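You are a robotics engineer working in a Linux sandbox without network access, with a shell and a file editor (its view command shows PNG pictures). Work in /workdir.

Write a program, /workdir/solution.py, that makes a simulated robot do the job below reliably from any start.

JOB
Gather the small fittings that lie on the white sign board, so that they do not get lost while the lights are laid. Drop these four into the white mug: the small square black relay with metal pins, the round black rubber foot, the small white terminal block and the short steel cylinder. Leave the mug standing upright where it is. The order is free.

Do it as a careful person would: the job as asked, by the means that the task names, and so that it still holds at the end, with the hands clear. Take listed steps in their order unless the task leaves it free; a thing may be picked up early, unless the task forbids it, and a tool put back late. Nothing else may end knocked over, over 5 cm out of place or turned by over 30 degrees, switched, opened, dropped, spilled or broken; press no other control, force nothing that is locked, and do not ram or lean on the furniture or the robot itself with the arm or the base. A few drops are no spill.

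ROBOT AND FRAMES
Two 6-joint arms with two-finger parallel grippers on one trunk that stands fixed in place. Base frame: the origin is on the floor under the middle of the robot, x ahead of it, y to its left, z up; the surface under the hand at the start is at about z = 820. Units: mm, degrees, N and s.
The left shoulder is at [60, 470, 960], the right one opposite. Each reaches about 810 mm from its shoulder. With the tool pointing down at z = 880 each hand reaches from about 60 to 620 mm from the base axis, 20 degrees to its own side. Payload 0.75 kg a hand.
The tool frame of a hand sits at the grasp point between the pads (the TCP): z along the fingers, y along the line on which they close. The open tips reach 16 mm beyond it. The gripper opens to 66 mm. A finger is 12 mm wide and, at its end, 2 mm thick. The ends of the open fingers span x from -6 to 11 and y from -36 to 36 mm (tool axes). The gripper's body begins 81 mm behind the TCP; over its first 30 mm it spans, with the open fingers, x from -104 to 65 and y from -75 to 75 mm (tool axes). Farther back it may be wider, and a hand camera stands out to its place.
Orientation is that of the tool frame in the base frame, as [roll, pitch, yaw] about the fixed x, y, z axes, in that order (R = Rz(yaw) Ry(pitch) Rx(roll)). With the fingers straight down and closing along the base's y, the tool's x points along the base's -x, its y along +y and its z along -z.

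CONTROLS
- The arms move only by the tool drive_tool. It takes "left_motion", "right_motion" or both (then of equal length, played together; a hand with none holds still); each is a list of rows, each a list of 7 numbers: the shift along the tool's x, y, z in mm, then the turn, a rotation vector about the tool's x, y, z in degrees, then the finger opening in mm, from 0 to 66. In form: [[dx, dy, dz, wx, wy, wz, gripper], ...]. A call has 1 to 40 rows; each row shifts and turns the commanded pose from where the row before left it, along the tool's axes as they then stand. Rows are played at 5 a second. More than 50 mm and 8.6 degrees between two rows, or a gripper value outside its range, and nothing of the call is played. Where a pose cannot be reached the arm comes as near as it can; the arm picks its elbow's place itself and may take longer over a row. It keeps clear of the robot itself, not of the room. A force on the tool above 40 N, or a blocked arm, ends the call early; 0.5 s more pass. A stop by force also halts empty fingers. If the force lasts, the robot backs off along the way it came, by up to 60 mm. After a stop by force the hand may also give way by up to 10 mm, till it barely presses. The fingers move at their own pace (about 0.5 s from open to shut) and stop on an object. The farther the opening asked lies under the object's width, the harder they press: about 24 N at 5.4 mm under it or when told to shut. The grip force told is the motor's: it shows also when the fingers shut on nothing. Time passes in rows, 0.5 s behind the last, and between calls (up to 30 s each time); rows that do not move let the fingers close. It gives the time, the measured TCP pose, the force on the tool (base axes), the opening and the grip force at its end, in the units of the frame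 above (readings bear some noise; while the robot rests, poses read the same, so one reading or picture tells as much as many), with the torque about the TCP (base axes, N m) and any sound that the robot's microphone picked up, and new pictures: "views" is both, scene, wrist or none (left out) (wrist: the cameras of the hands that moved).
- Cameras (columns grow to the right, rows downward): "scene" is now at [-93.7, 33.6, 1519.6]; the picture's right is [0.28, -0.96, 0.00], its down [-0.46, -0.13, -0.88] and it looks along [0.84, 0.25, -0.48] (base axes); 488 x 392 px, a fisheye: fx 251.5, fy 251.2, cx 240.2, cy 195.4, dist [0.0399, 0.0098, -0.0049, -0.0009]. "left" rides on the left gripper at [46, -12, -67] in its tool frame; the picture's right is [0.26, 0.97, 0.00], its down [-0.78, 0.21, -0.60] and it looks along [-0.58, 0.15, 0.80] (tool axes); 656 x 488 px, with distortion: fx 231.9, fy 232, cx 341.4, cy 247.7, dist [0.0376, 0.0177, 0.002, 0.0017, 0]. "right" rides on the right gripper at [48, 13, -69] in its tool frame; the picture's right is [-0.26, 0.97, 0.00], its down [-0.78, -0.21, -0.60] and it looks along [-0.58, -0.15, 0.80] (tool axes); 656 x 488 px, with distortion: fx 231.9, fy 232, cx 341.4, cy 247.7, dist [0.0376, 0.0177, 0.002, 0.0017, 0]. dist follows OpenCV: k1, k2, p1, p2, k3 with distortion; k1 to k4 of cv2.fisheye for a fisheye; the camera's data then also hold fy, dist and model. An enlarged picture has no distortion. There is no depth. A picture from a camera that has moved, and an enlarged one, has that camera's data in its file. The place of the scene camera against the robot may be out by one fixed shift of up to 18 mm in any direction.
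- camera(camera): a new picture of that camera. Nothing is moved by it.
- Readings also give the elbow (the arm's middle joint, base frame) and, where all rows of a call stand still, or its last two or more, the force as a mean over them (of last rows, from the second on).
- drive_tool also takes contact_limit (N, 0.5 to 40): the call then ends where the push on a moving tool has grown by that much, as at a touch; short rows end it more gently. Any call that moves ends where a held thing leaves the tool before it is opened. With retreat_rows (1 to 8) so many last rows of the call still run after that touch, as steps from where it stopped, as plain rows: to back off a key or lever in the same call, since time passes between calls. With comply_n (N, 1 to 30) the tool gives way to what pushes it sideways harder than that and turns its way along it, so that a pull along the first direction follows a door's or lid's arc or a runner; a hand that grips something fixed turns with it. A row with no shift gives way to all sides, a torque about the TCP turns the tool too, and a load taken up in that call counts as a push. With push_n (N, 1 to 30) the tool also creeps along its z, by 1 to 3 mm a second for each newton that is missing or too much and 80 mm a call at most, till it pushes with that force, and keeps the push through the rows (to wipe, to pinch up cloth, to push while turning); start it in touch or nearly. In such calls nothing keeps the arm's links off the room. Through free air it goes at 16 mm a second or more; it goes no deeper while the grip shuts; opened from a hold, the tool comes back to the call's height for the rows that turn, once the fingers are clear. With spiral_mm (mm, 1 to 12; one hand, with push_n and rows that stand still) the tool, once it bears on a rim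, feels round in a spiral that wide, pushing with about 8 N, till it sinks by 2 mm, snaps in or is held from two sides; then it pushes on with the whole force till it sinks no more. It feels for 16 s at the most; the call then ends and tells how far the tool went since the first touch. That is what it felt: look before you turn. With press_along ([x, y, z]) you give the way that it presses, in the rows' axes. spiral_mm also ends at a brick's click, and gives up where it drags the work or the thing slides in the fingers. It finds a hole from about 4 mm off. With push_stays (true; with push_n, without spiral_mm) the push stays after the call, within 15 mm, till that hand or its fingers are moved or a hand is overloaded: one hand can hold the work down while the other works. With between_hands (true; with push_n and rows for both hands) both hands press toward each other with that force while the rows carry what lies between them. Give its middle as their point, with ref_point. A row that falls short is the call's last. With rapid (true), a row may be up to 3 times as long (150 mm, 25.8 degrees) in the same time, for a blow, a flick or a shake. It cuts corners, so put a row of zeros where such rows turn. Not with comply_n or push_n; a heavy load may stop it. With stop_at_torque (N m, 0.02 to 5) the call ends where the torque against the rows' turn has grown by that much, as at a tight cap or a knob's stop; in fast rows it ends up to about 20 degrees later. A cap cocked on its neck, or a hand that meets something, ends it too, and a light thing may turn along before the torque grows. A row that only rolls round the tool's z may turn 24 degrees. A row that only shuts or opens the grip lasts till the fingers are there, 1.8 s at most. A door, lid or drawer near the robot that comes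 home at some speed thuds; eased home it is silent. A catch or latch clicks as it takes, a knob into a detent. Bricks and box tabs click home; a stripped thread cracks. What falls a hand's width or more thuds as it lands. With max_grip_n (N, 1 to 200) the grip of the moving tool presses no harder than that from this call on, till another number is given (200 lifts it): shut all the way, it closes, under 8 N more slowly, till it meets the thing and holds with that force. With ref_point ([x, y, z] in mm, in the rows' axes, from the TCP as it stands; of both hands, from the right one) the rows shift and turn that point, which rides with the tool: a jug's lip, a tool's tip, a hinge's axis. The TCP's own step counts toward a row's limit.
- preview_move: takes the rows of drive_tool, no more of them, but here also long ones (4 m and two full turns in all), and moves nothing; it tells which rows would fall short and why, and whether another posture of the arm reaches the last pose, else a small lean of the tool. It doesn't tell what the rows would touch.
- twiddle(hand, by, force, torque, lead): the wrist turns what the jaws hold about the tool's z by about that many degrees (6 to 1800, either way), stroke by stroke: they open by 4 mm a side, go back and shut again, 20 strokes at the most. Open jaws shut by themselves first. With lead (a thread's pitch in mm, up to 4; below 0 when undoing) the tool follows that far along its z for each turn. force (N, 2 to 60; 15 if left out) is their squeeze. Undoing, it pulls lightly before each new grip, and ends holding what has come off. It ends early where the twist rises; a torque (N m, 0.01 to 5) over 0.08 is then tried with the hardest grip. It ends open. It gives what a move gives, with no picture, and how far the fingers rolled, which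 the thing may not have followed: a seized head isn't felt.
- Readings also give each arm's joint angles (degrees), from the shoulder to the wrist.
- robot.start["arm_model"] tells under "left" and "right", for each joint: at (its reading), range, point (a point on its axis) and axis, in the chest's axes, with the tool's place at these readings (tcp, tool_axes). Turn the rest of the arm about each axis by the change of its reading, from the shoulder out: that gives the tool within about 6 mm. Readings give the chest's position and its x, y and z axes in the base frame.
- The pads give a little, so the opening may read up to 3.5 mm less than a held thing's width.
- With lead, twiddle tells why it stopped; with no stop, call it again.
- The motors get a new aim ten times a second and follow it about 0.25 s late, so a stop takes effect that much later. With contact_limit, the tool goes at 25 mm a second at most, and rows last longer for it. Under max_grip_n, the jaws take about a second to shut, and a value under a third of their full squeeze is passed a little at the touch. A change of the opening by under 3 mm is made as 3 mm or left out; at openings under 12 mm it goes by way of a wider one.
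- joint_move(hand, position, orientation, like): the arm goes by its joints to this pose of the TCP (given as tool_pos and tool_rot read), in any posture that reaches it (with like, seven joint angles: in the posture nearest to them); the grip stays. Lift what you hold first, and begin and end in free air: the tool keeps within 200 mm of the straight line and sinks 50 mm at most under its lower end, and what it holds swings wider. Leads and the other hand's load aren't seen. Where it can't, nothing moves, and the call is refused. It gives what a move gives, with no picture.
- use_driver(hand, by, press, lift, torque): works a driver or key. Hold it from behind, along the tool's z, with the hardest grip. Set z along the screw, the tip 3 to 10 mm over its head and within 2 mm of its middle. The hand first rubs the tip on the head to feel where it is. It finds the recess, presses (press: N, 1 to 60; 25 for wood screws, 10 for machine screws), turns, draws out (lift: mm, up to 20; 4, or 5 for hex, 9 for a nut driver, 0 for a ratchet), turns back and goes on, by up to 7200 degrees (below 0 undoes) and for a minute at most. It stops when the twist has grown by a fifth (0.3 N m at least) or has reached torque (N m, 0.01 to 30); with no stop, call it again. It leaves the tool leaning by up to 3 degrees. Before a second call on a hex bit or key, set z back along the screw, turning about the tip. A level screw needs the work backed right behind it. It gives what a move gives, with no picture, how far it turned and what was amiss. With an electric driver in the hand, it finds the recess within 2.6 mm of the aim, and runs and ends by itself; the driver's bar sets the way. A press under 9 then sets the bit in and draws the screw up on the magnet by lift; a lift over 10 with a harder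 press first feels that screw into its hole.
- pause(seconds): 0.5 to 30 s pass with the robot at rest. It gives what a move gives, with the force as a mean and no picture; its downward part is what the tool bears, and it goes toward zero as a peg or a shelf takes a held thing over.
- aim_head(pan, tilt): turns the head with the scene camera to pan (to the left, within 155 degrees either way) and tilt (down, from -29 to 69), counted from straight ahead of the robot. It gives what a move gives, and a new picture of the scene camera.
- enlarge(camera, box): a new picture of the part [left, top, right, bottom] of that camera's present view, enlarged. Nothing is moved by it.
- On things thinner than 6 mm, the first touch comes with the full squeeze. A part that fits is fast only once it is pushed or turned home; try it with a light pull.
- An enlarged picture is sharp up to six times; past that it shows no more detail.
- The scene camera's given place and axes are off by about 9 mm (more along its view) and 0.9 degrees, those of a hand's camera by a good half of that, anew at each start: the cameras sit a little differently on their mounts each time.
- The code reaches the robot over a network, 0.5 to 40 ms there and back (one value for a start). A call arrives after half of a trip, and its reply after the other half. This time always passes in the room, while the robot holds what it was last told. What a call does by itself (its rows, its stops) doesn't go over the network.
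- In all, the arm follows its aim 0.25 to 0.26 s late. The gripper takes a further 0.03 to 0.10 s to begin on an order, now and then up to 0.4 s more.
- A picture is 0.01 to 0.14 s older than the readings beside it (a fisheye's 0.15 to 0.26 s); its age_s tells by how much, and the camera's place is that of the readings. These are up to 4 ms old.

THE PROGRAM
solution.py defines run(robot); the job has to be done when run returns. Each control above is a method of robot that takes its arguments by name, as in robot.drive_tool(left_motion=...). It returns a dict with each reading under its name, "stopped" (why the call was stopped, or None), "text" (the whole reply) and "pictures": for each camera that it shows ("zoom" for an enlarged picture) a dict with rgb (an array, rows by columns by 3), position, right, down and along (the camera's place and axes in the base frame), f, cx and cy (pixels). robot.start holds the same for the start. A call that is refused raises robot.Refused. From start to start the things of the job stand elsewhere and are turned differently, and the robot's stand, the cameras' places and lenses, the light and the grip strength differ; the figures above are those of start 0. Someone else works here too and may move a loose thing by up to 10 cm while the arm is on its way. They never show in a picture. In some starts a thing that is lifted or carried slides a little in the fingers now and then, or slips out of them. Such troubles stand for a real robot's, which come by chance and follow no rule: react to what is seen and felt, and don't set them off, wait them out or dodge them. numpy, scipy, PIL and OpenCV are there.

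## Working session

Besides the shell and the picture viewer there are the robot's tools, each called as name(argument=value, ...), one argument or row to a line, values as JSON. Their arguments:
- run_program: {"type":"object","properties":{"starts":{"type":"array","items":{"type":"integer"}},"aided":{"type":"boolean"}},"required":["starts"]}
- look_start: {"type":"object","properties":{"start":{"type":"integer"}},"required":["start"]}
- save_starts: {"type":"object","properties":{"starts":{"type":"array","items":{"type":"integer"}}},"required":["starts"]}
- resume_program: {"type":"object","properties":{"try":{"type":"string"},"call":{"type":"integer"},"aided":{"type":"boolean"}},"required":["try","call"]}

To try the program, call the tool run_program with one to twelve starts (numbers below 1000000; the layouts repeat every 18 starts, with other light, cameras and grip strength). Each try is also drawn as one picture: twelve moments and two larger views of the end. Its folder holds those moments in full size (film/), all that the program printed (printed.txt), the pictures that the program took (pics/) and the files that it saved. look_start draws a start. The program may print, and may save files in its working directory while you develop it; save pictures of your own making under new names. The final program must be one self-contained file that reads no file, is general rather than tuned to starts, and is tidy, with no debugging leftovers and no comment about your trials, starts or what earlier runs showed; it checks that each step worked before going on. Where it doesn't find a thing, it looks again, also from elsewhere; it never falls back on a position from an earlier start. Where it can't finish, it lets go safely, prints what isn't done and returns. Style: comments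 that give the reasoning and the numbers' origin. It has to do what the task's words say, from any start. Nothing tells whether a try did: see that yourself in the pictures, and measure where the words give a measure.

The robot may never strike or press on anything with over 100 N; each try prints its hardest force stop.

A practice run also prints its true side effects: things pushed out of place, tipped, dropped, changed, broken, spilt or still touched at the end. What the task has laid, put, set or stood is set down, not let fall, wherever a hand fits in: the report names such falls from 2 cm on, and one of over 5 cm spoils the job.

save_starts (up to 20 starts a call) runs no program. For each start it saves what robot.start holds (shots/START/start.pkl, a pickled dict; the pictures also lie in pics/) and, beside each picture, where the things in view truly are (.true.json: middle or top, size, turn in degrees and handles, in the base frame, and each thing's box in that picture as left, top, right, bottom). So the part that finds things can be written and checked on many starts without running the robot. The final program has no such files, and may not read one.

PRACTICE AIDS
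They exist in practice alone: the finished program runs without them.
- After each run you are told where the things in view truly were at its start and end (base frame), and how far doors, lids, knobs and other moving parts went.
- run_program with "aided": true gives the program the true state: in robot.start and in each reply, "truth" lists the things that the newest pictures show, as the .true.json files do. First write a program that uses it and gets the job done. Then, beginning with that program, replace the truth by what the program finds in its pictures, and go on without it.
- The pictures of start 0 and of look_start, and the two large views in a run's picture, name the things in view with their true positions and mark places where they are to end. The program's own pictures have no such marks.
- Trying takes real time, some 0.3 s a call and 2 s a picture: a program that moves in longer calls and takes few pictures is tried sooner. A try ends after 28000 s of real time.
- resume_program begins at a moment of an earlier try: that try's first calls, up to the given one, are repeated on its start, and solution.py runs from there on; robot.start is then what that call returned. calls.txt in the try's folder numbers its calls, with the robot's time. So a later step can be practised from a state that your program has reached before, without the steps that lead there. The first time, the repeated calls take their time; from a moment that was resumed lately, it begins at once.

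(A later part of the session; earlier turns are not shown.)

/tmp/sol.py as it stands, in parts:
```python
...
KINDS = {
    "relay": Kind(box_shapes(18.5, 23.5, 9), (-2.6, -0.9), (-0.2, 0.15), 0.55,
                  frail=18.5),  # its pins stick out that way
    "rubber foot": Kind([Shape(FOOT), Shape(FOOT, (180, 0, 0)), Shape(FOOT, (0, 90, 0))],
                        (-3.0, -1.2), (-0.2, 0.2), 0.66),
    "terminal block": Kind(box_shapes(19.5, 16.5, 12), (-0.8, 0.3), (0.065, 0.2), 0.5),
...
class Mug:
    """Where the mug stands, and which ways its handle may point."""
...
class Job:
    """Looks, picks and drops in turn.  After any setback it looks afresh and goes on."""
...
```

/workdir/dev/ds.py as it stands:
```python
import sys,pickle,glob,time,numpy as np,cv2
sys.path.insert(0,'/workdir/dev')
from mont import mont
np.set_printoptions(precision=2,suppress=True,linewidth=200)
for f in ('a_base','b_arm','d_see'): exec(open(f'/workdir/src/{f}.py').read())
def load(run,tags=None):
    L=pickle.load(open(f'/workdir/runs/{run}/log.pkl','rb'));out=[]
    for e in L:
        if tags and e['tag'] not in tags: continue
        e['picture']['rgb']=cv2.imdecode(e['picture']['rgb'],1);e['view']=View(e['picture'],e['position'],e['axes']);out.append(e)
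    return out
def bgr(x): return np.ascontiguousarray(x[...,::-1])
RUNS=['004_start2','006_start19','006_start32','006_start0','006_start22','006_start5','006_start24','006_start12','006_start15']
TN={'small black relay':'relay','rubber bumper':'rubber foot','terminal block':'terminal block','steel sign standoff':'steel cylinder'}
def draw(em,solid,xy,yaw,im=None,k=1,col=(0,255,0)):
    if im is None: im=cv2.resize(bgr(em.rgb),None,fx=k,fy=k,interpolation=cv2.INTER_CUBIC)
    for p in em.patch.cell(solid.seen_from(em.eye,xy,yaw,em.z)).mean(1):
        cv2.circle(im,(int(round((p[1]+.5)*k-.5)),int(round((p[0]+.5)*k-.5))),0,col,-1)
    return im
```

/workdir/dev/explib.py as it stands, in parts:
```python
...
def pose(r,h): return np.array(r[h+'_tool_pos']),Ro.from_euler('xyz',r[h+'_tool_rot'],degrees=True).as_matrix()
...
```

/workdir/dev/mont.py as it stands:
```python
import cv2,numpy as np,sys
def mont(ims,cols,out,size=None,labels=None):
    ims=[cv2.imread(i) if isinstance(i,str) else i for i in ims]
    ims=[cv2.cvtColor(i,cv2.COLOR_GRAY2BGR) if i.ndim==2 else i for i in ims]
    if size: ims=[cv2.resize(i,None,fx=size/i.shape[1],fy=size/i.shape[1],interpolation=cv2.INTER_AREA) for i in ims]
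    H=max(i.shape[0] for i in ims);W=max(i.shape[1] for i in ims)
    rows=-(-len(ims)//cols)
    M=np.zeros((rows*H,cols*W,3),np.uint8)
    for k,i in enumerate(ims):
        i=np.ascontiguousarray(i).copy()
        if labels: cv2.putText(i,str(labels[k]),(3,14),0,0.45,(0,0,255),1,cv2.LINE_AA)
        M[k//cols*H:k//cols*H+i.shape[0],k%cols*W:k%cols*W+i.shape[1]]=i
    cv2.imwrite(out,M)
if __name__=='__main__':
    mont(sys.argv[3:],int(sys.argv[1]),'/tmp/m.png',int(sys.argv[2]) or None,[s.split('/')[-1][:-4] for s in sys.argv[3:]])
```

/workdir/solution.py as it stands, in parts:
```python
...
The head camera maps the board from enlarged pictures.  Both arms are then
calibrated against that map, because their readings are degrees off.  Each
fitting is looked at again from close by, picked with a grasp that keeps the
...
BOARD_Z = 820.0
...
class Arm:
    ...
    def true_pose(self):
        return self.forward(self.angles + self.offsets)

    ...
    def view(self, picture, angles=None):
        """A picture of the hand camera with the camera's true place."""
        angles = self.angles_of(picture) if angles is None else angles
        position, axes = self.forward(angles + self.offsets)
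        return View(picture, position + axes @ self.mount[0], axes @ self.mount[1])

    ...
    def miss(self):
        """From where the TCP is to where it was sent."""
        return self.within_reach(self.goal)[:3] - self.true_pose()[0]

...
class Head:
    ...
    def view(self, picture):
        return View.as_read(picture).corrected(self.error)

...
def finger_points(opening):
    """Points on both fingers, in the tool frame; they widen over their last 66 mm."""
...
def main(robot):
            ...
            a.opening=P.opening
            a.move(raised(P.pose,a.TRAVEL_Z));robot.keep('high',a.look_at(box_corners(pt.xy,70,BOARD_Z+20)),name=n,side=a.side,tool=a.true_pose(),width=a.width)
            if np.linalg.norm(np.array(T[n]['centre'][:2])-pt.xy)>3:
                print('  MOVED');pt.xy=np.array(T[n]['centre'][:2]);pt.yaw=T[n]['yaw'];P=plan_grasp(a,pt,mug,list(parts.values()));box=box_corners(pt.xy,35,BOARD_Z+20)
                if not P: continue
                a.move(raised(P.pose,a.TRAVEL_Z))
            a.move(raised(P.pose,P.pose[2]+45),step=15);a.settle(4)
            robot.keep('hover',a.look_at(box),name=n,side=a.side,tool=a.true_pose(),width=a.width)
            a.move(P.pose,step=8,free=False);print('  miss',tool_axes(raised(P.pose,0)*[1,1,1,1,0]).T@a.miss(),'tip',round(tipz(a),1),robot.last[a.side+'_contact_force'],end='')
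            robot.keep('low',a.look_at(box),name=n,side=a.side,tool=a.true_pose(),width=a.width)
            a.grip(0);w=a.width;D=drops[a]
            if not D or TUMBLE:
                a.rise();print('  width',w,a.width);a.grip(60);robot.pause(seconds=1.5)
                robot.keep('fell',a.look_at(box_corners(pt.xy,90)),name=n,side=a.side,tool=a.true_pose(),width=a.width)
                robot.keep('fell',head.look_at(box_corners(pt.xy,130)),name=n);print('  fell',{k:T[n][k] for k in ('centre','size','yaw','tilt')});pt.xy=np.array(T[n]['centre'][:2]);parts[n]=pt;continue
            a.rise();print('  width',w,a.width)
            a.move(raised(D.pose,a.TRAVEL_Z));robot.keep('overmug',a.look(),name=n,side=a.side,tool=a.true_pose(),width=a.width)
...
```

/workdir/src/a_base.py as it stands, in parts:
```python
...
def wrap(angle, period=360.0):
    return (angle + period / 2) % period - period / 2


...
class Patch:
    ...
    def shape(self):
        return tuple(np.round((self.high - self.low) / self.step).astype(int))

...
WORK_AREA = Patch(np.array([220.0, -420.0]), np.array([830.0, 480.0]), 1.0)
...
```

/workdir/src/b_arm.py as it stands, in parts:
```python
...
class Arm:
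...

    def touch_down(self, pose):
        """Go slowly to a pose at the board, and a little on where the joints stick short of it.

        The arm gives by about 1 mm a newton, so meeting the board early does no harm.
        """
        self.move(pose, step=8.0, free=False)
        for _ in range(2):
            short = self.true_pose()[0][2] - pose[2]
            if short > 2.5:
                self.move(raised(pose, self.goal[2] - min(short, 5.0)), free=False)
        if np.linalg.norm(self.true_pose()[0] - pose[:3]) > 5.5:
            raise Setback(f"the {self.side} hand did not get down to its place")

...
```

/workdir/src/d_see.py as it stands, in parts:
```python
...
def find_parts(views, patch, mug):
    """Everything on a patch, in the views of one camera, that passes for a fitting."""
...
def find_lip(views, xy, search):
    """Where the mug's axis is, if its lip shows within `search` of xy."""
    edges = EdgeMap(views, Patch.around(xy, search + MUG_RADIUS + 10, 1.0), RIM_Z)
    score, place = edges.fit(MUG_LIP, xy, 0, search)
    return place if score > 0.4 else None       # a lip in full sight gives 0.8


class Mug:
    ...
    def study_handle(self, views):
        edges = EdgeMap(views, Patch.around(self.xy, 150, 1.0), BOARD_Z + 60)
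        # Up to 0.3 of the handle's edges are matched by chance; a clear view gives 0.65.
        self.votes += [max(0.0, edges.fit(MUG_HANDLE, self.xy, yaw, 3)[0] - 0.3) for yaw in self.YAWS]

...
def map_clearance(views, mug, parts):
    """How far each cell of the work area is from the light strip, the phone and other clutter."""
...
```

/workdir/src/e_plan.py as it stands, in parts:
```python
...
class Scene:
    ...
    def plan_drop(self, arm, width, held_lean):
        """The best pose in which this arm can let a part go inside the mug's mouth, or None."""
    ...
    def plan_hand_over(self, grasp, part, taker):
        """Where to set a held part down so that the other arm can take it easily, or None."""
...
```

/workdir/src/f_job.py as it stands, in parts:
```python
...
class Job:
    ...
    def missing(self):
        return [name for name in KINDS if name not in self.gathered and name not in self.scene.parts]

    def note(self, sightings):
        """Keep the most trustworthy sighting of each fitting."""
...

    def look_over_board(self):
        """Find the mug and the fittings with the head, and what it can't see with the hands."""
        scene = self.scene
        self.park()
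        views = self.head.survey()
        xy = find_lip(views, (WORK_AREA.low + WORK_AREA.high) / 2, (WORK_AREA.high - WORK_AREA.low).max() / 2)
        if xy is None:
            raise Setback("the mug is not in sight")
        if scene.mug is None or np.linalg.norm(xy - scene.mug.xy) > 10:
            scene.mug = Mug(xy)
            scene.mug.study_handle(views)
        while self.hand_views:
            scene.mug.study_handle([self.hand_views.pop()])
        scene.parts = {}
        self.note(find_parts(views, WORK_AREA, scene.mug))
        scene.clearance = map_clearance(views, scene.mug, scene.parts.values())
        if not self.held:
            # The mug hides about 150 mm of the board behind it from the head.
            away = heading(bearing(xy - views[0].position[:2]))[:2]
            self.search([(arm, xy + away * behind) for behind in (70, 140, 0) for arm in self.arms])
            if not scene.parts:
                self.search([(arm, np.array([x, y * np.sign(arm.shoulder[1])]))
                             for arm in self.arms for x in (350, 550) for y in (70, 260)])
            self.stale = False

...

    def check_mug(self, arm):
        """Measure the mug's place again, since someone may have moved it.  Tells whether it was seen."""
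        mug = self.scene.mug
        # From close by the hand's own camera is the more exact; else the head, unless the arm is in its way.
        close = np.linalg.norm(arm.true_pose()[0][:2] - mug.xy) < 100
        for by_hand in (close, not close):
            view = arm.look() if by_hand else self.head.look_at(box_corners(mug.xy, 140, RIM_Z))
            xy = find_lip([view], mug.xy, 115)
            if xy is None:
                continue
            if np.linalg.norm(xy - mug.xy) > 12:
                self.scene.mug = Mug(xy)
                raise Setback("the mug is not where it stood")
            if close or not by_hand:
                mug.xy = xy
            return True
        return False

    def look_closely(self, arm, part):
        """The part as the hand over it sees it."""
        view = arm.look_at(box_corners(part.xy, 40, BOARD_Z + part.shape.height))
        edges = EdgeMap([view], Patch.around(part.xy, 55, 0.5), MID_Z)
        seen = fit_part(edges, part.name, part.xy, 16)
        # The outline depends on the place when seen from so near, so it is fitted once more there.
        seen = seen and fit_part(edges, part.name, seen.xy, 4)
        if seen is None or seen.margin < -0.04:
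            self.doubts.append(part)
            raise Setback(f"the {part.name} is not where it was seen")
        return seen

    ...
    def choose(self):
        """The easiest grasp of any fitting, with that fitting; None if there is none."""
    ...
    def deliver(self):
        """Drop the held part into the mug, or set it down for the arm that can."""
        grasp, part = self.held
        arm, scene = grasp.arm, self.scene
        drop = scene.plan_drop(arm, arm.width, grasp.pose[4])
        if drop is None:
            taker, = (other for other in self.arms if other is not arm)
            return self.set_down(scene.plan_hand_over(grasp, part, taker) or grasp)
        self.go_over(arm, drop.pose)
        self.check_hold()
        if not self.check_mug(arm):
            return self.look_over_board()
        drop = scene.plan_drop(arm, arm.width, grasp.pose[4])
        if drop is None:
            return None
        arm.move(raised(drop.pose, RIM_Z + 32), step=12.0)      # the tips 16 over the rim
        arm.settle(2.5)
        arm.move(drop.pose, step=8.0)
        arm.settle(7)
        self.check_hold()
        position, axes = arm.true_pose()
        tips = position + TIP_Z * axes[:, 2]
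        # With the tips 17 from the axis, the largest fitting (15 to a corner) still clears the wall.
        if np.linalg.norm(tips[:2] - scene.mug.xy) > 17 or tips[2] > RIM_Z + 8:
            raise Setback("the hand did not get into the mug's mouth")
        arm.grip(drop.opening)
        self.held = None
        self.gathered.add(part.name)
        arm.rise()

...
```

```bash
cd /workdir; wc -l src/*.py; cat > /tmp/t9.py <<'E'
import sys; sys.path.insert(0,'/workdir/dev')
from ds import *
for f in ('c_cal','e_plan','f_job'): exec(open(f'/workdir/src/{f}.py').read())
from types import SimpleNamespace as NS
st=pickle.load(open('/workdir/shots/0/start.pkl','rb'))
for run in RUNS[int(sys.argv[1])::2]:
    job=Job(NS(start=st));sc=job.scene
    E=load(run,['survey','cal']);T=E[0]['truth'];views=[e['view'] for e in E if e['tag']=='survey']
    mug=sc.mug=Mug(find_lip(views,(WORK_AREA.low+WORK_AREA.high)/2,450));mug.study_handle(views)
    for e in E:
        if e['tag']=='cal': mug.study_handle([e['view']])
    job.note(find_parts(views,WORK_AREA,mug));sc.clearance=map_clearance(views,mug,sc.parts.values())
    pickle.dump((mug.xy,mug.votes,sc.clearance,[(p.name,p.xy,p.yaw) for p in sc.parts.values()]),open(f'/tmp/scene_{run}.pkl','wb'))
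    print(run,mug.xy.round(),wrap(mug.handle_yaws-T['mug']['yaw']),job.missing())
    while sc.parts:
        t0=time.time();g,p=job.choose();t1=time.time()
        d=sc.plan_drop(g.arm,p.shape.size[1],g.pose[4]);del sc.parts[p.name]
        h=None if d else sc.plan_hand_over(g,p,[a for a in job.arms if a is not g.arm][0])
        print('   ',p.name,g.arm.side,g.pose.round(),g.opening,round(g.cost,1),'drop' if d else 'hand-over',(d or h).pose.round(),round((d or h).cost,1),f'{t1-t0:.1f}s {time.time()-t1:.1f}s')
E
export OMP_NUM_THREADS=1; time (python3 /tmp/t9.py 0 >/tmp/o0 2>&1 & python3 /tmp/t9.py 1 >/tmp/o1 2>&1; wait); cat /tmp/o0 /tmp/o1
```

```text
  193 src/a_base.py
  279 src/b_arm.py
  154 src/c_cal.py
  262 src/d_see.py
  183 src/e_plan.py
  290 src/f_job.py
 1361 total
004_start2 [473. 132.] [1.] ['relay']
    rubber foot left [514. 271. 835. -24.   0.] 49 0.0 drop [476. 129. 911. -39.   4.] 0.4 0.5s 0.0s
    steel cylinder right [569. -56. 841.  39.  30.] 49 1.9 hand-over [304.  36. 841.  64.  30.] 1.4 0.4s 0.2s
    terminal block right [518.  -2. 837.  33.  30.] 46 3.3 hand-over [304.  36. 837.  64.  30.] 1.2 0.2s 0.2s
006_start32 [482.  59.] [-1.  4.] []
    rubber foot left [562. 234. 835. -25.   5.] 49 0.1 drop [483.  58. 919. -44.  16.] 1.8 1.8s 0.1s
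    steel cylinder right [454. -74. 840.  30.   5.] 49 0.1 drop [482.  59. 925.  51.  32.] 9.2 1.4s 0.0s
    relay left [391. 237. 835. -60.   0.] 34 7.4 drop [485.  56. 919. -44.  16.] 2.5 0.9s 0.0s
    terminal block right [457. -27. 837.  45.  25.] 46 1.4 drop [482.  59. 925.  51.  32.] 8.1 0.3s 0.0s
006_start22 [596. 147.] [-3.  2.] []
    relay left [515. 254. 836.  40.  15.] 54 3.6 drop [595. 148. 926. -31.  24.] 3.2 2.4s 0.1s
    terminal block left [512.  20. 837.  -7.  30.] 32 3.9 drop [591. 150. 926. -31.  24.] 2.5 1.6s 0.1s
    rubber foot left [531.  59. 836.   4.  30.] 49 2.3 drop [591. 150. 926. -31.  24.] 2.5 1.0s 0.1s
    steel cylinder right [604. -16. 840.  40.  40.] 49 7.8 hand-over [472.  60. 840.  52.  40.] 2.2 0.3s 0.2s
006_start24 [456. 111.] [-4.  1.  6.] ['rubber foot']
    relay left [506. 259. 836. -83.  10.] 54 0.5 drop [459. 108. 915. -42.   4.] 1.0 0.8s 0.0s
    steel cylinder left [385. -70. 841. -14.  30.] 49 2.6 drop [459. 108. 911. -42.   4.] 1.5 0.6s 0.0s
    terminal block left [423. -76. 837. -60.  30.] 46 2.0 drop [457. 110. 911. -42.   0.] 1.5 0.1s 0.0s
006_start15 [561.  51.] [ 0.  5. -5.] []
    relay left [355. 196. 835. -22.   0.] 54 0.0 drop [562.  50. 926. -40.  28.] 7.0 1.2s 0.1s
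    steel cylinder left [452.  68. 841. -46.  15.] 49 0.6 drop [561.  51. 925. -40.  32.] 4.3 1.0s 0.1s
    rubber foot left [515. 127. 836. -52.  25.] 49 1.3 drop [561.  51. 925. -40.  32.] 3.9 0.5s 0.1s
    terminal block left [478.  -3. 837.  -2.  30.] 46 4.1 drop [561.  51. 925. -40.  32.] 3.8 0.2s 0.1s
006_start19 [471. -31.] [-1.] []
    steel cylinder right [ 453. -230.  840.   31.    0.] 49 0.0 drop [469. -33. 923.  47.  16.] 2.5 0.7s 0.0s
    terminal block right [ 558. -168.  836.   22.   10.] 50 0.2 drop [469. -33. 923.  47.  16.] 2.1 0.6s 0.0s
    relay left [426.  54. 836. -68.  20.] 54 1.1 drop [472. -32. 926. -51.  28.] 5.0 0.4s 0.1s
    rubber foot left [666. 167. 836. -27.  35.] 49 3.8 drop [471. -31. 925. -51.  32.] 3.5 0.3s 0.1s
006_start0 [531.  74.] [-1.] []
    rubber foot left [502. 195. 836. -32.  10.] 49 0.3 drop [527.  77. 926. -40.  24.] 2.7 0.8s 0.0s
    relay left [598. 216. 836. -60.  15.] 54 0.6 drop [528.  77. 926. -40.  20.] 2.7 0.6s 0.1s
    steel cylinder left [481.   8. 841.  12.  35.] 49 8.4 drop [527.  77. 926. -40.  24.] 2.6 0.5s 0.1s
    terminal block right [ 663. -118.  836.   42.   40.] 46 8.5 hand-over [328. 108. 836.  65.  40.] 4.5 0.2s 0.2s
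006_start5 [ 519. -126.] [-6. -1.  4.] []
    steel cylinder right [ 397. -113.  840.  121.  -15.] 49 1.2 drop [ 518. -127.  919.   37.    8.] 2.5 1.2s 0.0s
    rubber foot right [448.  37. 836.  53.  25.] 49 1.3 drop [ 520. -125.  919.   37.   16.] 1.7 0.7s 0.1s
    terminal block right [440. -75. 837.  22.  30.] 46 2.2 drop [ 521. -125.  915.   37.   12.] 1.5 0.5s 0.0s
    relay left [525.  83. 836. -60.  15.] 48 2.7 hand-over [424. -12. 836. -53.  15.] 0.7 0.2s 0.3s
006_start12 [460.  -1.] [-4.  1.] []
    rubber foot left [607. 247. 836. -22.  10.] 49 0.4 drop [457.   3. 926. -50.  24.] 2.7 1.4s 0.1s
    steel cylinder left [406.  87. 841. -63.  15.] 49 0.7 drop [457.   3. 926. -50.  24.] 2.5 1.2s 0.1s
    terminal block right [498. -80. 837.  90.  25.] 46 1.6 drop [459.  -2. 922.  50.  24.] 2.3 0.6s 0.1s
    relay left [465. 113. 835.  40. -20.] 54 2.7 drop [457.   2. 926. -50.  20.] 5.4 0.4s 0.1s
real	1m46.468s
user	3m0.773s
sys	0m2.791s
```

```bash
cd /workdir; cat > dev/trace.py <<'E'
import time as _tm, pickle as _pk, functools as _ft
np.set_printoptions(precision=1,suppress=True,linewidth=200)
_T=[];_L=[];_t0=_tm.time();_last={}
def _say(*a):
    _T.append(f"{_tm.time()-_t0:4.0f}|{_last.get('clock',0):4.0f} "+' '.join(str(x) for x in a))
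def _keep(tag,view,**k):
    p=dict(view.picture);p['rgb']=cv2.imencode('.png',p['rgb'])[1]
    _L.append(dict(tag=tag,picture=p,position=view.position,axes=view.axes,**k))
def _pt(p): return p and f"{p.name[:5]}{KINDS[p.name].shapes.index(p.shape)} {p.xy} {p.yaw:.0f} m{p.margin:.2f}"
def _pl(p): return p and f"{p.arm.side[0]} {p.pose.round()} o{p.opening} c{p.cost:.1f}"
def _wrap(cls,name,before=None,after=None):
    f=getattr(cls,name)
    def g(s,*a,**k):
        if before: before(s,*a,**k)
        r=f(s,*a,**k)
        if after: after(s,r,*a,**k)
        return r
    setattr(cls,name,g)
def _tip(a):
    p,A=a.true_pose();return round(float((finger_points(40)@A.T+p)[:,2].min()-BOARD_Z),1)
_wrap(Job,'calibrate',after=lambda s,r:_say('cal',s.head.error,[a.offsets for a in s.arms]))
_wrap(Job,'look_over_board',after=lambda s,r:_say('board',s.scene.mug.xy,s.scene.mug.handle_yaws,[_pt(p) for p in s.scene.parts.values()]))
_wrap(Job,'pick',before=lambda s,g,p:_say('pick',_pt(p),_pl(g)))
_wrap(Job,'look_closely',after=lambda s,r,a,p:_say('  seen',_pt(r),r.xy-p.xy))
_wrap(Job,'check_mug',after=lambda s,r,a:_say('  mug',r,s.scene.mug.xy))
_wrap(Job,'set_down',before=lambda s,p:_say('set_down',_pl(p)))
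_wrap(Arm,'touch_down',after=lambda s,r,p:_say('  down',p.round(),'miss',p[:3]-s.true_pose()[0],'tip',_tip(s),_last.get(s.side+'_contact_force')))
_wrap(Arm,'grip',before=lambda s,o:_say('  grip',o,'from',s.width,'at',s.true_pose()[0].round(),'miss',s.miss()),after=lambda s,r,o:_say('  width',s.width) if o==0 else None)
_wrap(Arm,'look_at',after=lambda s,r,p:_keep('hand',r,side=s.side,aim=p.mean(0),tool=s.true_pose()))
_wrap(Arm,'look',after=lambda s,r:_keep('wide',r,side=s.side,tool=s.true_pose()))
_wrap(Head,'look_at',after=lambda s,r,p:_keep('head',r,aim=p.mean(0)))
_print=print
def print(*a): _say('PRINT',*a);_print(*a)
class _Spy:
    def __init__(s,r): s.r=r;s.start=r.start;s.Refused=r.Refused
    def __getattr__(s,n):
        def f(**k):
            rep=getattr(s.r,n)(**k)
            if 'clock' in rep: _last.update(rep)
            return rep
        return f
_run=run
def run(robot):
    try: _run(_Spy(robot))
    finally:
        open('trace.txt','w').write('\n'.join(_T)+'\n');_pk.dump(_L,open('log.pkl','wb'))
E
cat > dev/build.sh <<'E'
#!/bin/sh
cd /workdir; cat src/[a-f]_*.py > solution.py
for f in "$@"; do cat dev/$f.py >> solution.py; done
python3 -c "import runpy;runpy.run_path('solution.py')" && wc -l solution.py
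E
chmod +x dev/build.sh; dev/build.sh trace
```

```text
1407 solution.py
```

run_program(
  starts=[2,19,32,24],
)

```text
start 2: the program ran to its end; ended at 758 s after 356 calls; force stops 0; side effects: none; picture: runs/007_start2/film.png
truly, at the start (base frame, mm): small black relay middle [574.0, 195.0, 824.0], turned 17.0 degrees; mug middle [461.0, 118.0, 867.0], turned -126.0 degrees; terminal block middle [518.0, -1.0, 826.0], turned -157.0 degrees; rubber bumper middle [511.0, 273.0, 824.0], turned 28.0 degrees; steel sign standoff middle [570.0, -56.0, 829.0], turned -133.0 degrees; curled blue liner scrap middle [405.0, -319.0, 834.0], its own corners [[438.0, -392.0, 837.0], [435.0, -289.0, 829.0], [439.0, -287.0, 827.0], [438.0, -387.0, 837.0]], 66% lying open; self-adhesive light strip middle [534.0, -290.0, 829.0], its own corners [[502.0, -295.0, 821.0], [881.0, -155.0, 823.0], [881.0, -155.0, 829.0], [501.0, -299.0, 821.0]], 98% lying open; blue backing liner middle [535.0, -290.0, 829.0], its own corners [[462.0, -279.0, 826.0], [880.0, -154.0, 823.0], [880.0, -154.0, 829.0], [461.0, -283.0, 822.0]], 99% lying open
truly, at the end (base frame, mm): small black relay middle [459.0, 152.0, 839.0], turned 20.0 degrees; mug middle [460.0, 119.0, 867.0], turned -125.0 degrees; terminal block middle [487.0, 149.0, 833.0], turned 143.0 degrees; rubber bumper middle [494.0, 125.0, 835.0], turned 123.0 degrees; steel sign standoff middle [449.0, 127.0, 836.0], turned -156.0 degrees; curled blue liner scrap middle [405.0, -319.0, 834.0], its own corners [[438.0, -392.0, 837.0], [435.0, -289.0, 829.0], [439.0, -287.0, 827.0], [438.0, -387.0, 837.0]], 66% lying open; self-adhesive light strip middle [534.0, -290.0, 829.0], its own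 corners [[502.0, -295.0, 821.0], [881.0, -155.0, 823.0], [881.0, -155.0, 829.0], [501.0, -299.0, 821.0]], 98% lying open; blue backing liner middle [535.0, -290.0, 829.0], its own corners [[462.0, -279.0, 826.0], [880.0, -154.0, 823.0], [880.0, -154.0, 829.0], [461.0, -283.0, 822.0]], 99% lying open
truly, parts that move: black smartphone side button slides from 0 (shut) to 1 (open) mm: -0 at the start, -0 to -0 on the way, -0 at the end
Setback: the mug is not where it stood
Setback: the mug is not where it stood
Setback: the mug is not where it stood
Setback: the mug is not where it stood
Setback: the mug is not where it stood
Setback: the mug is not where it stood
Setback: the mug is not where it stood
Setback: the mug is not where it stood
The relay is in the mug.
The rubber foot is in the mug.
The terminal block is in the mug.
The steel cylinder is in the mug.

start 19: the program ran to its end; ended at 178 s after 144 calls; force stops 0; side effects: none; picture: runs/007_start19/film.png
truly, at the start (base frame, mm): small black relay middle [432.0, 57.0, 824.0], turned 118.0 degrees; mug middle [462.0, -37.0, 867.0], turned -144.0 degrees; terminal block middle [567.0, -164.0, 826.0], turned 116.0 degrees; rubber bumper middle [674.0, 175.0, 824.0], turned -22.0 degrees; steel sign standoff middle [461.0, -228.0, 829.0], turned 101.0 degrees; curled blue liner scrap middle [405.0, -419.0, 834.0], its own corners [[438.0, -492.0, 837.0], [435.0, -389.0, 829.0], [439.0, -387.0, 827.0], [438.0, -487.0, 837.0]], 66% lying open
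truly, at the end (base frame, mm): small black relay middle [467.0, -33.0, 836.0], turned -53.0 degrees; mug middle [463.0, -36.0, 867.0], turned -144.0 degrees; terminal block middle [495.0, -22.0, 835.0], turned 132.0 degrees; rubber bumper middle [496.0, -42.0, 836.0], turned 132.0 degrees; curled blue liner scrap middle [405.0, -419.0, 834.0], its own corners [[438.0, -492.0, 837.0], [435.0, -389.0, 829.0], [439.0, -387.0, 827.0], [438.0, -487.0, 837.0]], 66% lying open; self-adhesive light strip middle [533.0, -390.0, 829.0], its own corners [[502.0, -395.0, 821.0], [881.0, -255.0, 823.0], [881.0, -255.0, 829.0], [500.0, -400.0, 821.0]], 98% lying open; blue backing liner middle [535.0, -390.0, 829.0], its own corners [[462.0, -379.0, 826.0], [880.0, -254.0, 823.0], [880.0, -254.0, 829.0], [461.0, -383.0, 822.0]], 99% lying open
truly, parts that move: black smartphone side button slides from 0 (shut) to 1 (open) mm: -0 at the start, -0 to -0 on the way, -0 at the end
The relay is in the mug.
The rubber foot is in the mug.
The terminal block is in the mug.
The steel cylinder is in the mug.

start 32: the program ran to its end; ended at 681 s after 397 calls; force stops 0; side effects: none; picture: runs/007_start32/film.png
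truly, at the start (base frame, mm): small black relay middle [398.0, 231.0, 825.0], turned 26.0 degrees; mug middle [492.0, 66.0, 867.0], turned 71.0 degrees; terminal block middle [461.0, -37.0, 826.0], turned -134.0 degrees; rubber bumper middle [570.0, 223.0, 824.0], turned 36.0 degrees; steel sign standoff middle [455.0, -87.0, 829.0], turned -107.0 degrees; curled blue liner scrap middle [405.0, -319.0, 834.0], its own corners [[438.0, -392.0, 837.0], [435.0, -289.0, 829.0], [439.0, -287.0, 827.0], [438.0, -387.0, 837.0]], 66% lying open; self-adhesive light strip middle [534.0, -290.0, 829.0], its own corners [[502.0, -295.0, 821.0], [881.0, -155.0, 823.0], [881.0, -155.0, 829.0], [501.0, -299.0, 821.0]], 98% lying open; blue backing liner middle [535.0, -290.0, 829.0], its own corners [[462.0, -279.0, 826.0], [880.0, -154.0, 823.0], [880.0, -154.0, 829.0], [461.0, -283.0, 822.0]], 99% lying open
truly, at the end (base frame, mm): small black relay middle [500.0, 38.0, 836.0], turned 14.0 degrees; mug middle [492.0, 66.0, 867.0], turned 71.0 degrees; terminal block middle [466.0, 47.0, 841.0], turned 160.0 degrees; rubber bumper middle [481.0, 38.0, 831.0], turned -2.0 degrees; steel sign standoff middle [478.0, 64.0, 836.0], turned -148.0 degrees; curled blue liner scrap middle [405.0, -319.0, 834.0], its own corners [[438.0, -392.0, 837.0], [435.0, -289.0, 829.0], [439.0, -287.0, 827.0], [438.0, -387.0, 837.0]], 66% lying open; self-adhesive light strip middle [534.0, -290.0, 829.0], its own corners [[502.0, -295.0, 821.0], [881.0, -155.0, 823.0], [881.0, -155.0, 829.0], [501.0, -299.0, 821.0]], 98% lying open; blue backing liner middle [535.0, -290.0, 829.0], its own corners [[462.0, -279.0, 826.0], [880.0, -154.0, 823.0], [880.0, -154.0, 829.0], [461.0, -283.0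, 822.0]], 99% lying open
truly, parts that move: black smartphone side button slides from 0 (shut) to 1 (open) mm: -0 at the start, -0 to -0 on the way, -0 at the end
Setback: the rubber foot is not where it was seen
Setback: the mug is not where it stood
Setback: the mug is not where it stood
Setback: the mug is not where it stood
Setback: the mug is not where it stood
Setback: the mug is not where it stood
Setback: the mug is not where it stood
Setback: the mug is not where it stood
Setback: the mug is not where it stood
Setback: the mug is not where it stood
Setback: the mug is not where it stood
The relay is in the mug.
The rubber foot is in the mug.
The terminal block is in the mug.
The steel cylinder is in the mug.

start 24: the program ran to its end; ended at 1262 s after 472 calls; force stops 0; side effects: none; picture: runs/007_start24/film.png
truly, at the start (base frame, mm): small black relay middle [505.0, 265.0, 824.0], turned 95.0 degrees; mug middle [473.0, 111.0, 867.0], turned -16.0 degrees; terminal block middle [427.0, -74.0, 826.0], turned -65.0 degrees; steel sign standoff middle [389.0, -66.0, 829.0], turned -175.0 degrees; curled blue liner scrap middle [405.0, -319.0, 834.0], its own corners [[438.0, -392.0, 837.0], [435.0, -289.0, 829.0], [439.0, -287.0, 827.0], [438.0, -387.0, 837.0]], 66% lying open; self-adhesive light strip middle [533.0, -290.0, 829.0], its own corners [[502.0, -295.0, 821.0], [881.0, -155.0, 823.0], [881.0, -155.0, 829.0], [500.0, -300.0, 821.0]], 98% lying open; blue backing liner middle [535.0, -290.0, 829.0], its own corners [[462.0, -279.0, 826.0], [880.0, -154.0, 823.0], [880.0, -154.0, 829.0], [461.0, -283.0, 822.0]], 99% lying open
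truly, at the end (base frame, mm): small black relay middle [468.0, 104.0, 831.0], turned 140.0 degrees; mug middle [473.0, 111.0, 867.0], turned -16.0 degrees; terminal block middle [439.0, 105.0, 833.0], turned 77.0 degrees; rubber bumper middle [460.0, 126.0, 833.0], turned -84.0 degrees; steel sign standoff middle [446.0, 138.0, 836.0], turned -106.0 degrees; curled blue liner scrap middle [405.0, -319.0, 834.0], its own corners [[438.0, -392.0, 837.0], [435.0, -289.0, 829.0], [439.0, -287.0, 827.0], [438.0, -387.0, 837.0]], 66% lying open; self-adhesive light strip middle [533.0, -290.0, 829.0], its own corners [[502.0, -295.0, 821.0], [881.0, -155.0, 823.0], [881.0, -155.0, 829.0], [500.0, -300.0, 821.0]], 98% lying open; blue backing liner middle [535.0, -290.0, 829.0], its own corners [[462.0, -279.0, 826.0], [880.0, -154.0, 823.0], [880.0, -154.0, 829.0], [461.0, -283.0, 822.0]], 99% lying open
truly, parts that move: black smartphone side button slides from 0 (shut) to 1 (open) mm: -0 at the start, -0 to -0 on the way, -0 at the end
Setback: the mug is not where it stood
Setback: the mug is not where it stood
Setback: the mug is not where it stood
Setback: the mug is not where it stood
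Setback: the mug is not where it stood
Setback: the mug is not where it stood
Setback: the mug is not where it stood
Setback: the mug is not where it stood
Setback: the mug is not where it stood
Setback: the mug is not where it stood
Setback: the mug is not where it stood
The relay is in the mug.
The rubber foot is in the mug.
The terminal block is in the mug.
The steel cylinder is in the mug.
```

```bash
cd /workdir; cut -c1-210 runs/007_start19/trace.txt; echo; head -48 runs/007_start2/trace.txt | cut -c1-230
```

```text
  90|  53 cal [ 0.5 -0.6 -0.5 -9.   0.8  0.7] [array([ 0.9, -0.2,  0.8, -0.1, -1.5, -5.3]), array([-1.4, -0.1,  0.2,  1.9,  3.8, -2.4])]
 120|  53 board [471. -31.] [215.] ['relay0 [427.   52.5] 112 m0.16', 'steel0 [ 451.  -230.5] 0 m0.17', 'termi0 [ 558.  -168.5] 112 m0.19', 'rubbe0 [670.  165.5] 0 m0.27']
 121|  53 pick steel0 [ 451.  -230.5] 0 m0.17 r [ 452. -230.  840.   31.    0.] o49 c0.0
 135|  70   mug True [471. -31.]
 138|  72   mug True [471. -30.]
 139|  72   seen steel0 [ 453. -232.] 0 m0.30 [ 2.  -1.5]
 143|  76   down [ 454. -231.  840.   31.    0.] miss [ 1.  -0.5  0.4] tip 3.6 [4.3, 3.4, 6.2]
 143|  76   grip 0 from 49.0 at [ 453. -231.  840.] miss [ 1.  -0.5  0.4]
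 146|  77   width 17.7
 157|  83   mug True [473. -30.]
 165|  88   grip 27 from 17.7 at [472. -31. 929.] miss [-1.5 -1.5 -5.9]
 170|  90 pick termi0 [ 558.  -168.5] 112 m0.19 r [ 558. -168.  836.   23.   10.] o50 c0.2
 173|  93   mug True [471. -31.]
 178|  96   mug True [472. -30.]
 179|  96   seen termi0 [ 560.5 -169. ] 112 m0.28 [ 2.5 -0.5]
 190| 105   down [ 561. -169.  836.   23.   10.] miss [-1.6 -1.1  0. ] tip -0.6 [6.7, 4.7, 8.0]
 190| 105   grip 0 from 49.6 at [ 562. -168.  836.] miss [-1.6 -1.1 -4. ]
 191| 106   width 18.8
 200| 111   mug True [473. -30.]
 207| 115   grip 28 from 18.8 at [477. -28. 923.] miss [-1.6  0.9 -4.6]
 212| 118 pick relay0 [427.   52.5] 112 m0.16 l [426.  54. 836. -68.  20.] o54 c1.1
 223| 129   mug True [473. -33.]
 228| 131   mug True [472. -31.]
 229| 131   seen relay0 [427.5  52.5] 112 m0.22 [0.5 0. ]
 232| 135   down [427.  54. 836. -68.  20.] miss [-1.  -1.1 -1.6] tip 0.5 [3.5, -2.4, 5.0]
 232| 135   grip 0 from 53.9 at [428.  55. 838.] miss [-1.  -1.1 -1.6]
 233| 136   width 22.9
 242| 141   mug True [474. -33.]
 247| 144   grip 32 from 22.9 at [475. -35. 924.] miss [0.2 0.8 2. ]
 250| 146 pick rubbe0 [670.  165.5] 0 m0.27 l [667. 167. 836. -27.  35.] o49 c3.9
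 254| 150   mug True [472. -31.]
 257| 152   mug True [471. -31.]
 258| 152   seen rubbe0 [671.  166.5] 0 m0.26 [1. 1.]
 266| 160   down [668. 168. 836. -26.  35.] miss [-1.7  0.4 -2.1] tip 1.1 [4.7, -3.1, 5.6]
 266| 160   grip 0 from 49.0 at [670. 168. 838.] miss [-1.7  0.4 -7.1]
 269| 161   width 16.8
 280| 166   mug True [475. -34.]
 285| 169   grip 26 from 16.8 at [475. -35. 926.] miss [ 0.6  0.4 -0.5]
 311| 178 board [475. -34.] [215.] []
 311| 178 PRINT The relay is in the mug.
 311| 178 PRINT The rubber foot is in the mug.
 311| 178 PRINT The terminal block is in the mug.
 311| 178 PRINT The steel cylinder is in the mug.

  85|  52 cal [ 0.6  0.1 -0.5  5.  -3.9  3.8] [array([-0.3, -0.2,  0.6,  0.9, -1.7,  0.6]), array([ 0.7, -0. ,  0.4, -2. , -2.2, -2.3])]
 142|  74 board [473. 132.] [235.] ['rubbe0 [513.5 271. ] 0 m0.25', 'termi0 [520.   -0.5] 22 m0.17', 'steel0 [571. -55.] 0 m0.19', 'relay0 [578.7 194.1] 15 m0.22']
 143|  74 pick rubbe0 [513.5 271. ] 0 m0.25 l [515. 270. 835. -24.   0.] o49 c0.0
 150|  79   mug True [473. 132.]
 153|  81   mug True [473. 132.]
 154|  81   seen rubbe0 [515.  272.5] 0 m0.25 [1.5 1.5]
 157|  84   down [516. 272. 835. -23.   0.] miss [-1.1 -0.7  0.6] tip -1.6 [4.2, -3.4, 6.4]
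 157|  84   grip 0 from 49.0 at [518. 273. 834.] miss [-1.1 -0.7  0.6]
 159|  85   width 16.7
 169|  90   mug True [476. 131.]
 174|  93   grip 26 from 16.7 at [478. 131. 910.] miss [-0.7 -0.4  1.1]
 180|  96 pick steel0 [571. -55.] 0 m0.19 r [570. -56. 841.  39.  30.] o49 c2.0
 194| 109   mug True [473. 133.]
 198| 112   mug True [473. 132.]
 198| 112   seen steel0 [575.5 -55.5] 0 m0.26 [ 4.5 -0.5]
 202| 116   down [574. -56. 841.  39.  30.] miss [ 1.1  0.1 -1.2] tip 5.2 [4.6, 4.5, 5.4]
 202| 116   grip 0 from 49.0 at [573. -57. 842.] miss [ 1.1  0.1 -1.2]
 205| 117   width 17.7
 209| 119 set_down r [304. -12. 842.  62.  30.] o49 c1.5
 216| 124   mug True [473. 132.]
 224| 129   down [304. -12. 841.  62.  30.] miss [ 0.4 -1.4 -0.5] tip 4.1 [1.2, 3.2, 8.2]
 224| 129   grip 49 from 17.7 at [304. -11. 841.] miss [ 0.4 -1.4 -0.5]
 228| 132 pick steel0 [305.3  -8.9] 23 m0.26 l [306. -10. 840. -63.   0.] o49 c0.0
 239| 144 PRINT Setback: the mug is not where it stood
 308| 185 board [473. 132.] [230. 235. 240.] ['steel0 [301.5  -8. ] 0 m0.25', 'termi0 [520.   -0.5] 22 m0.17', 'relay0 [578.7 194.1] 15 m0.21']
 309| 185 pick steel0 [301.5  -8. ] 0 m0.25 l [303.  -9. 840. -33.   0.] o49 c0.1
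 327| 203 PRINT Setback: the mug is not where it stood
 404| 248 board [473. 132.] [230. 235. 240.] ['steel0 [301.5  -8. ] 0 m0.25', 'termi0 [520.  -1.] 22 m0.17', 'relay0 [578.2 194.1] 15 m0.22']
 405| 248 pick steel0 [301.5  -8. ] 0 m0.25 l [301. -10. 840. -93.   0.] o49 c0.1
 424| 266 PRINT Setback: the mug is not where it stood
 493| 310 board [473. 132.] [230. 235. 240.] ['steel0 [301.5  -8. ] 0 m0.25', 'termi0 [520.  -1.] 22 m0.17', 'relay0 [578.2 194.6] 15 m0.21']
 494| 310 pick steel0 [301.5  -8. ] 0 m0.25 l [ 301.   -9.  840. -123.    0.] o49 c0.3
 512| 327 PRINT Setback: the mug is not where it stood
 584| 371 board [473. 132.] [230. 235. 240.] ['steel0 [301.5  -8. ] 0 m0.24', 'termi0 [520.   -0.5] 22 m0.17', 'relay0 [578.7 194.1] 15 m0.22']
 585| 371 pick steel0 [301.5  -8. ] 0 m0.24 l [303.  -8. 840.  -3.   0.] o49 c0.3
 605| 388   mug False [473. 132.]
 611| 394 PRINT Setback: the mug is not where it stood
 690| 440 board [473. 132.] [230. 235. 240.] ['steel0 [301.5  -8. ] 0 m0.24', 'termi0 [520.  -1.] 22 m0.17', 'relay0 [578.2 194.1] 15 m0.21']
 691| 440 pick steel0 [301.5  -8. ] 0 m0.24 l [301.  -8. 841. -63.  15.] o49 c0.5
 708| 456 PRINT Setback: the mug is not where it stood
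 777| 499 board [473. 132.] [230. 235. 240.] ['steel0 [301.5  -8. ] 0 m0.26', 'termi0 [520.  -1.] 22 m0.17', 'relay0 [578.2 194.1] 15 m0.21']
 778| 499 pick steel0 [301.5  -8. ] 0 m0.26 l [301.  -8. 841. -33.  15.] o49 c0.5
 795| 516   mug True [473. 132.]
 798| 518   mug True [473. 133.]
 798| 518   seen steel0 [303.5  -8. ] 0 m0.15 [2. 0.]
 803| 522   down [303.  -8. 841. -33.  15.] miss [ 1.9  0.5 -0.3] tip 4.2 [1.1, -4.2, 6.5]
 803| 522   grip 0 from 48.8 at [302.  -8. 841.] miss [ 1.9  0.5 -0.3]
 804| 523   width 17.7
```

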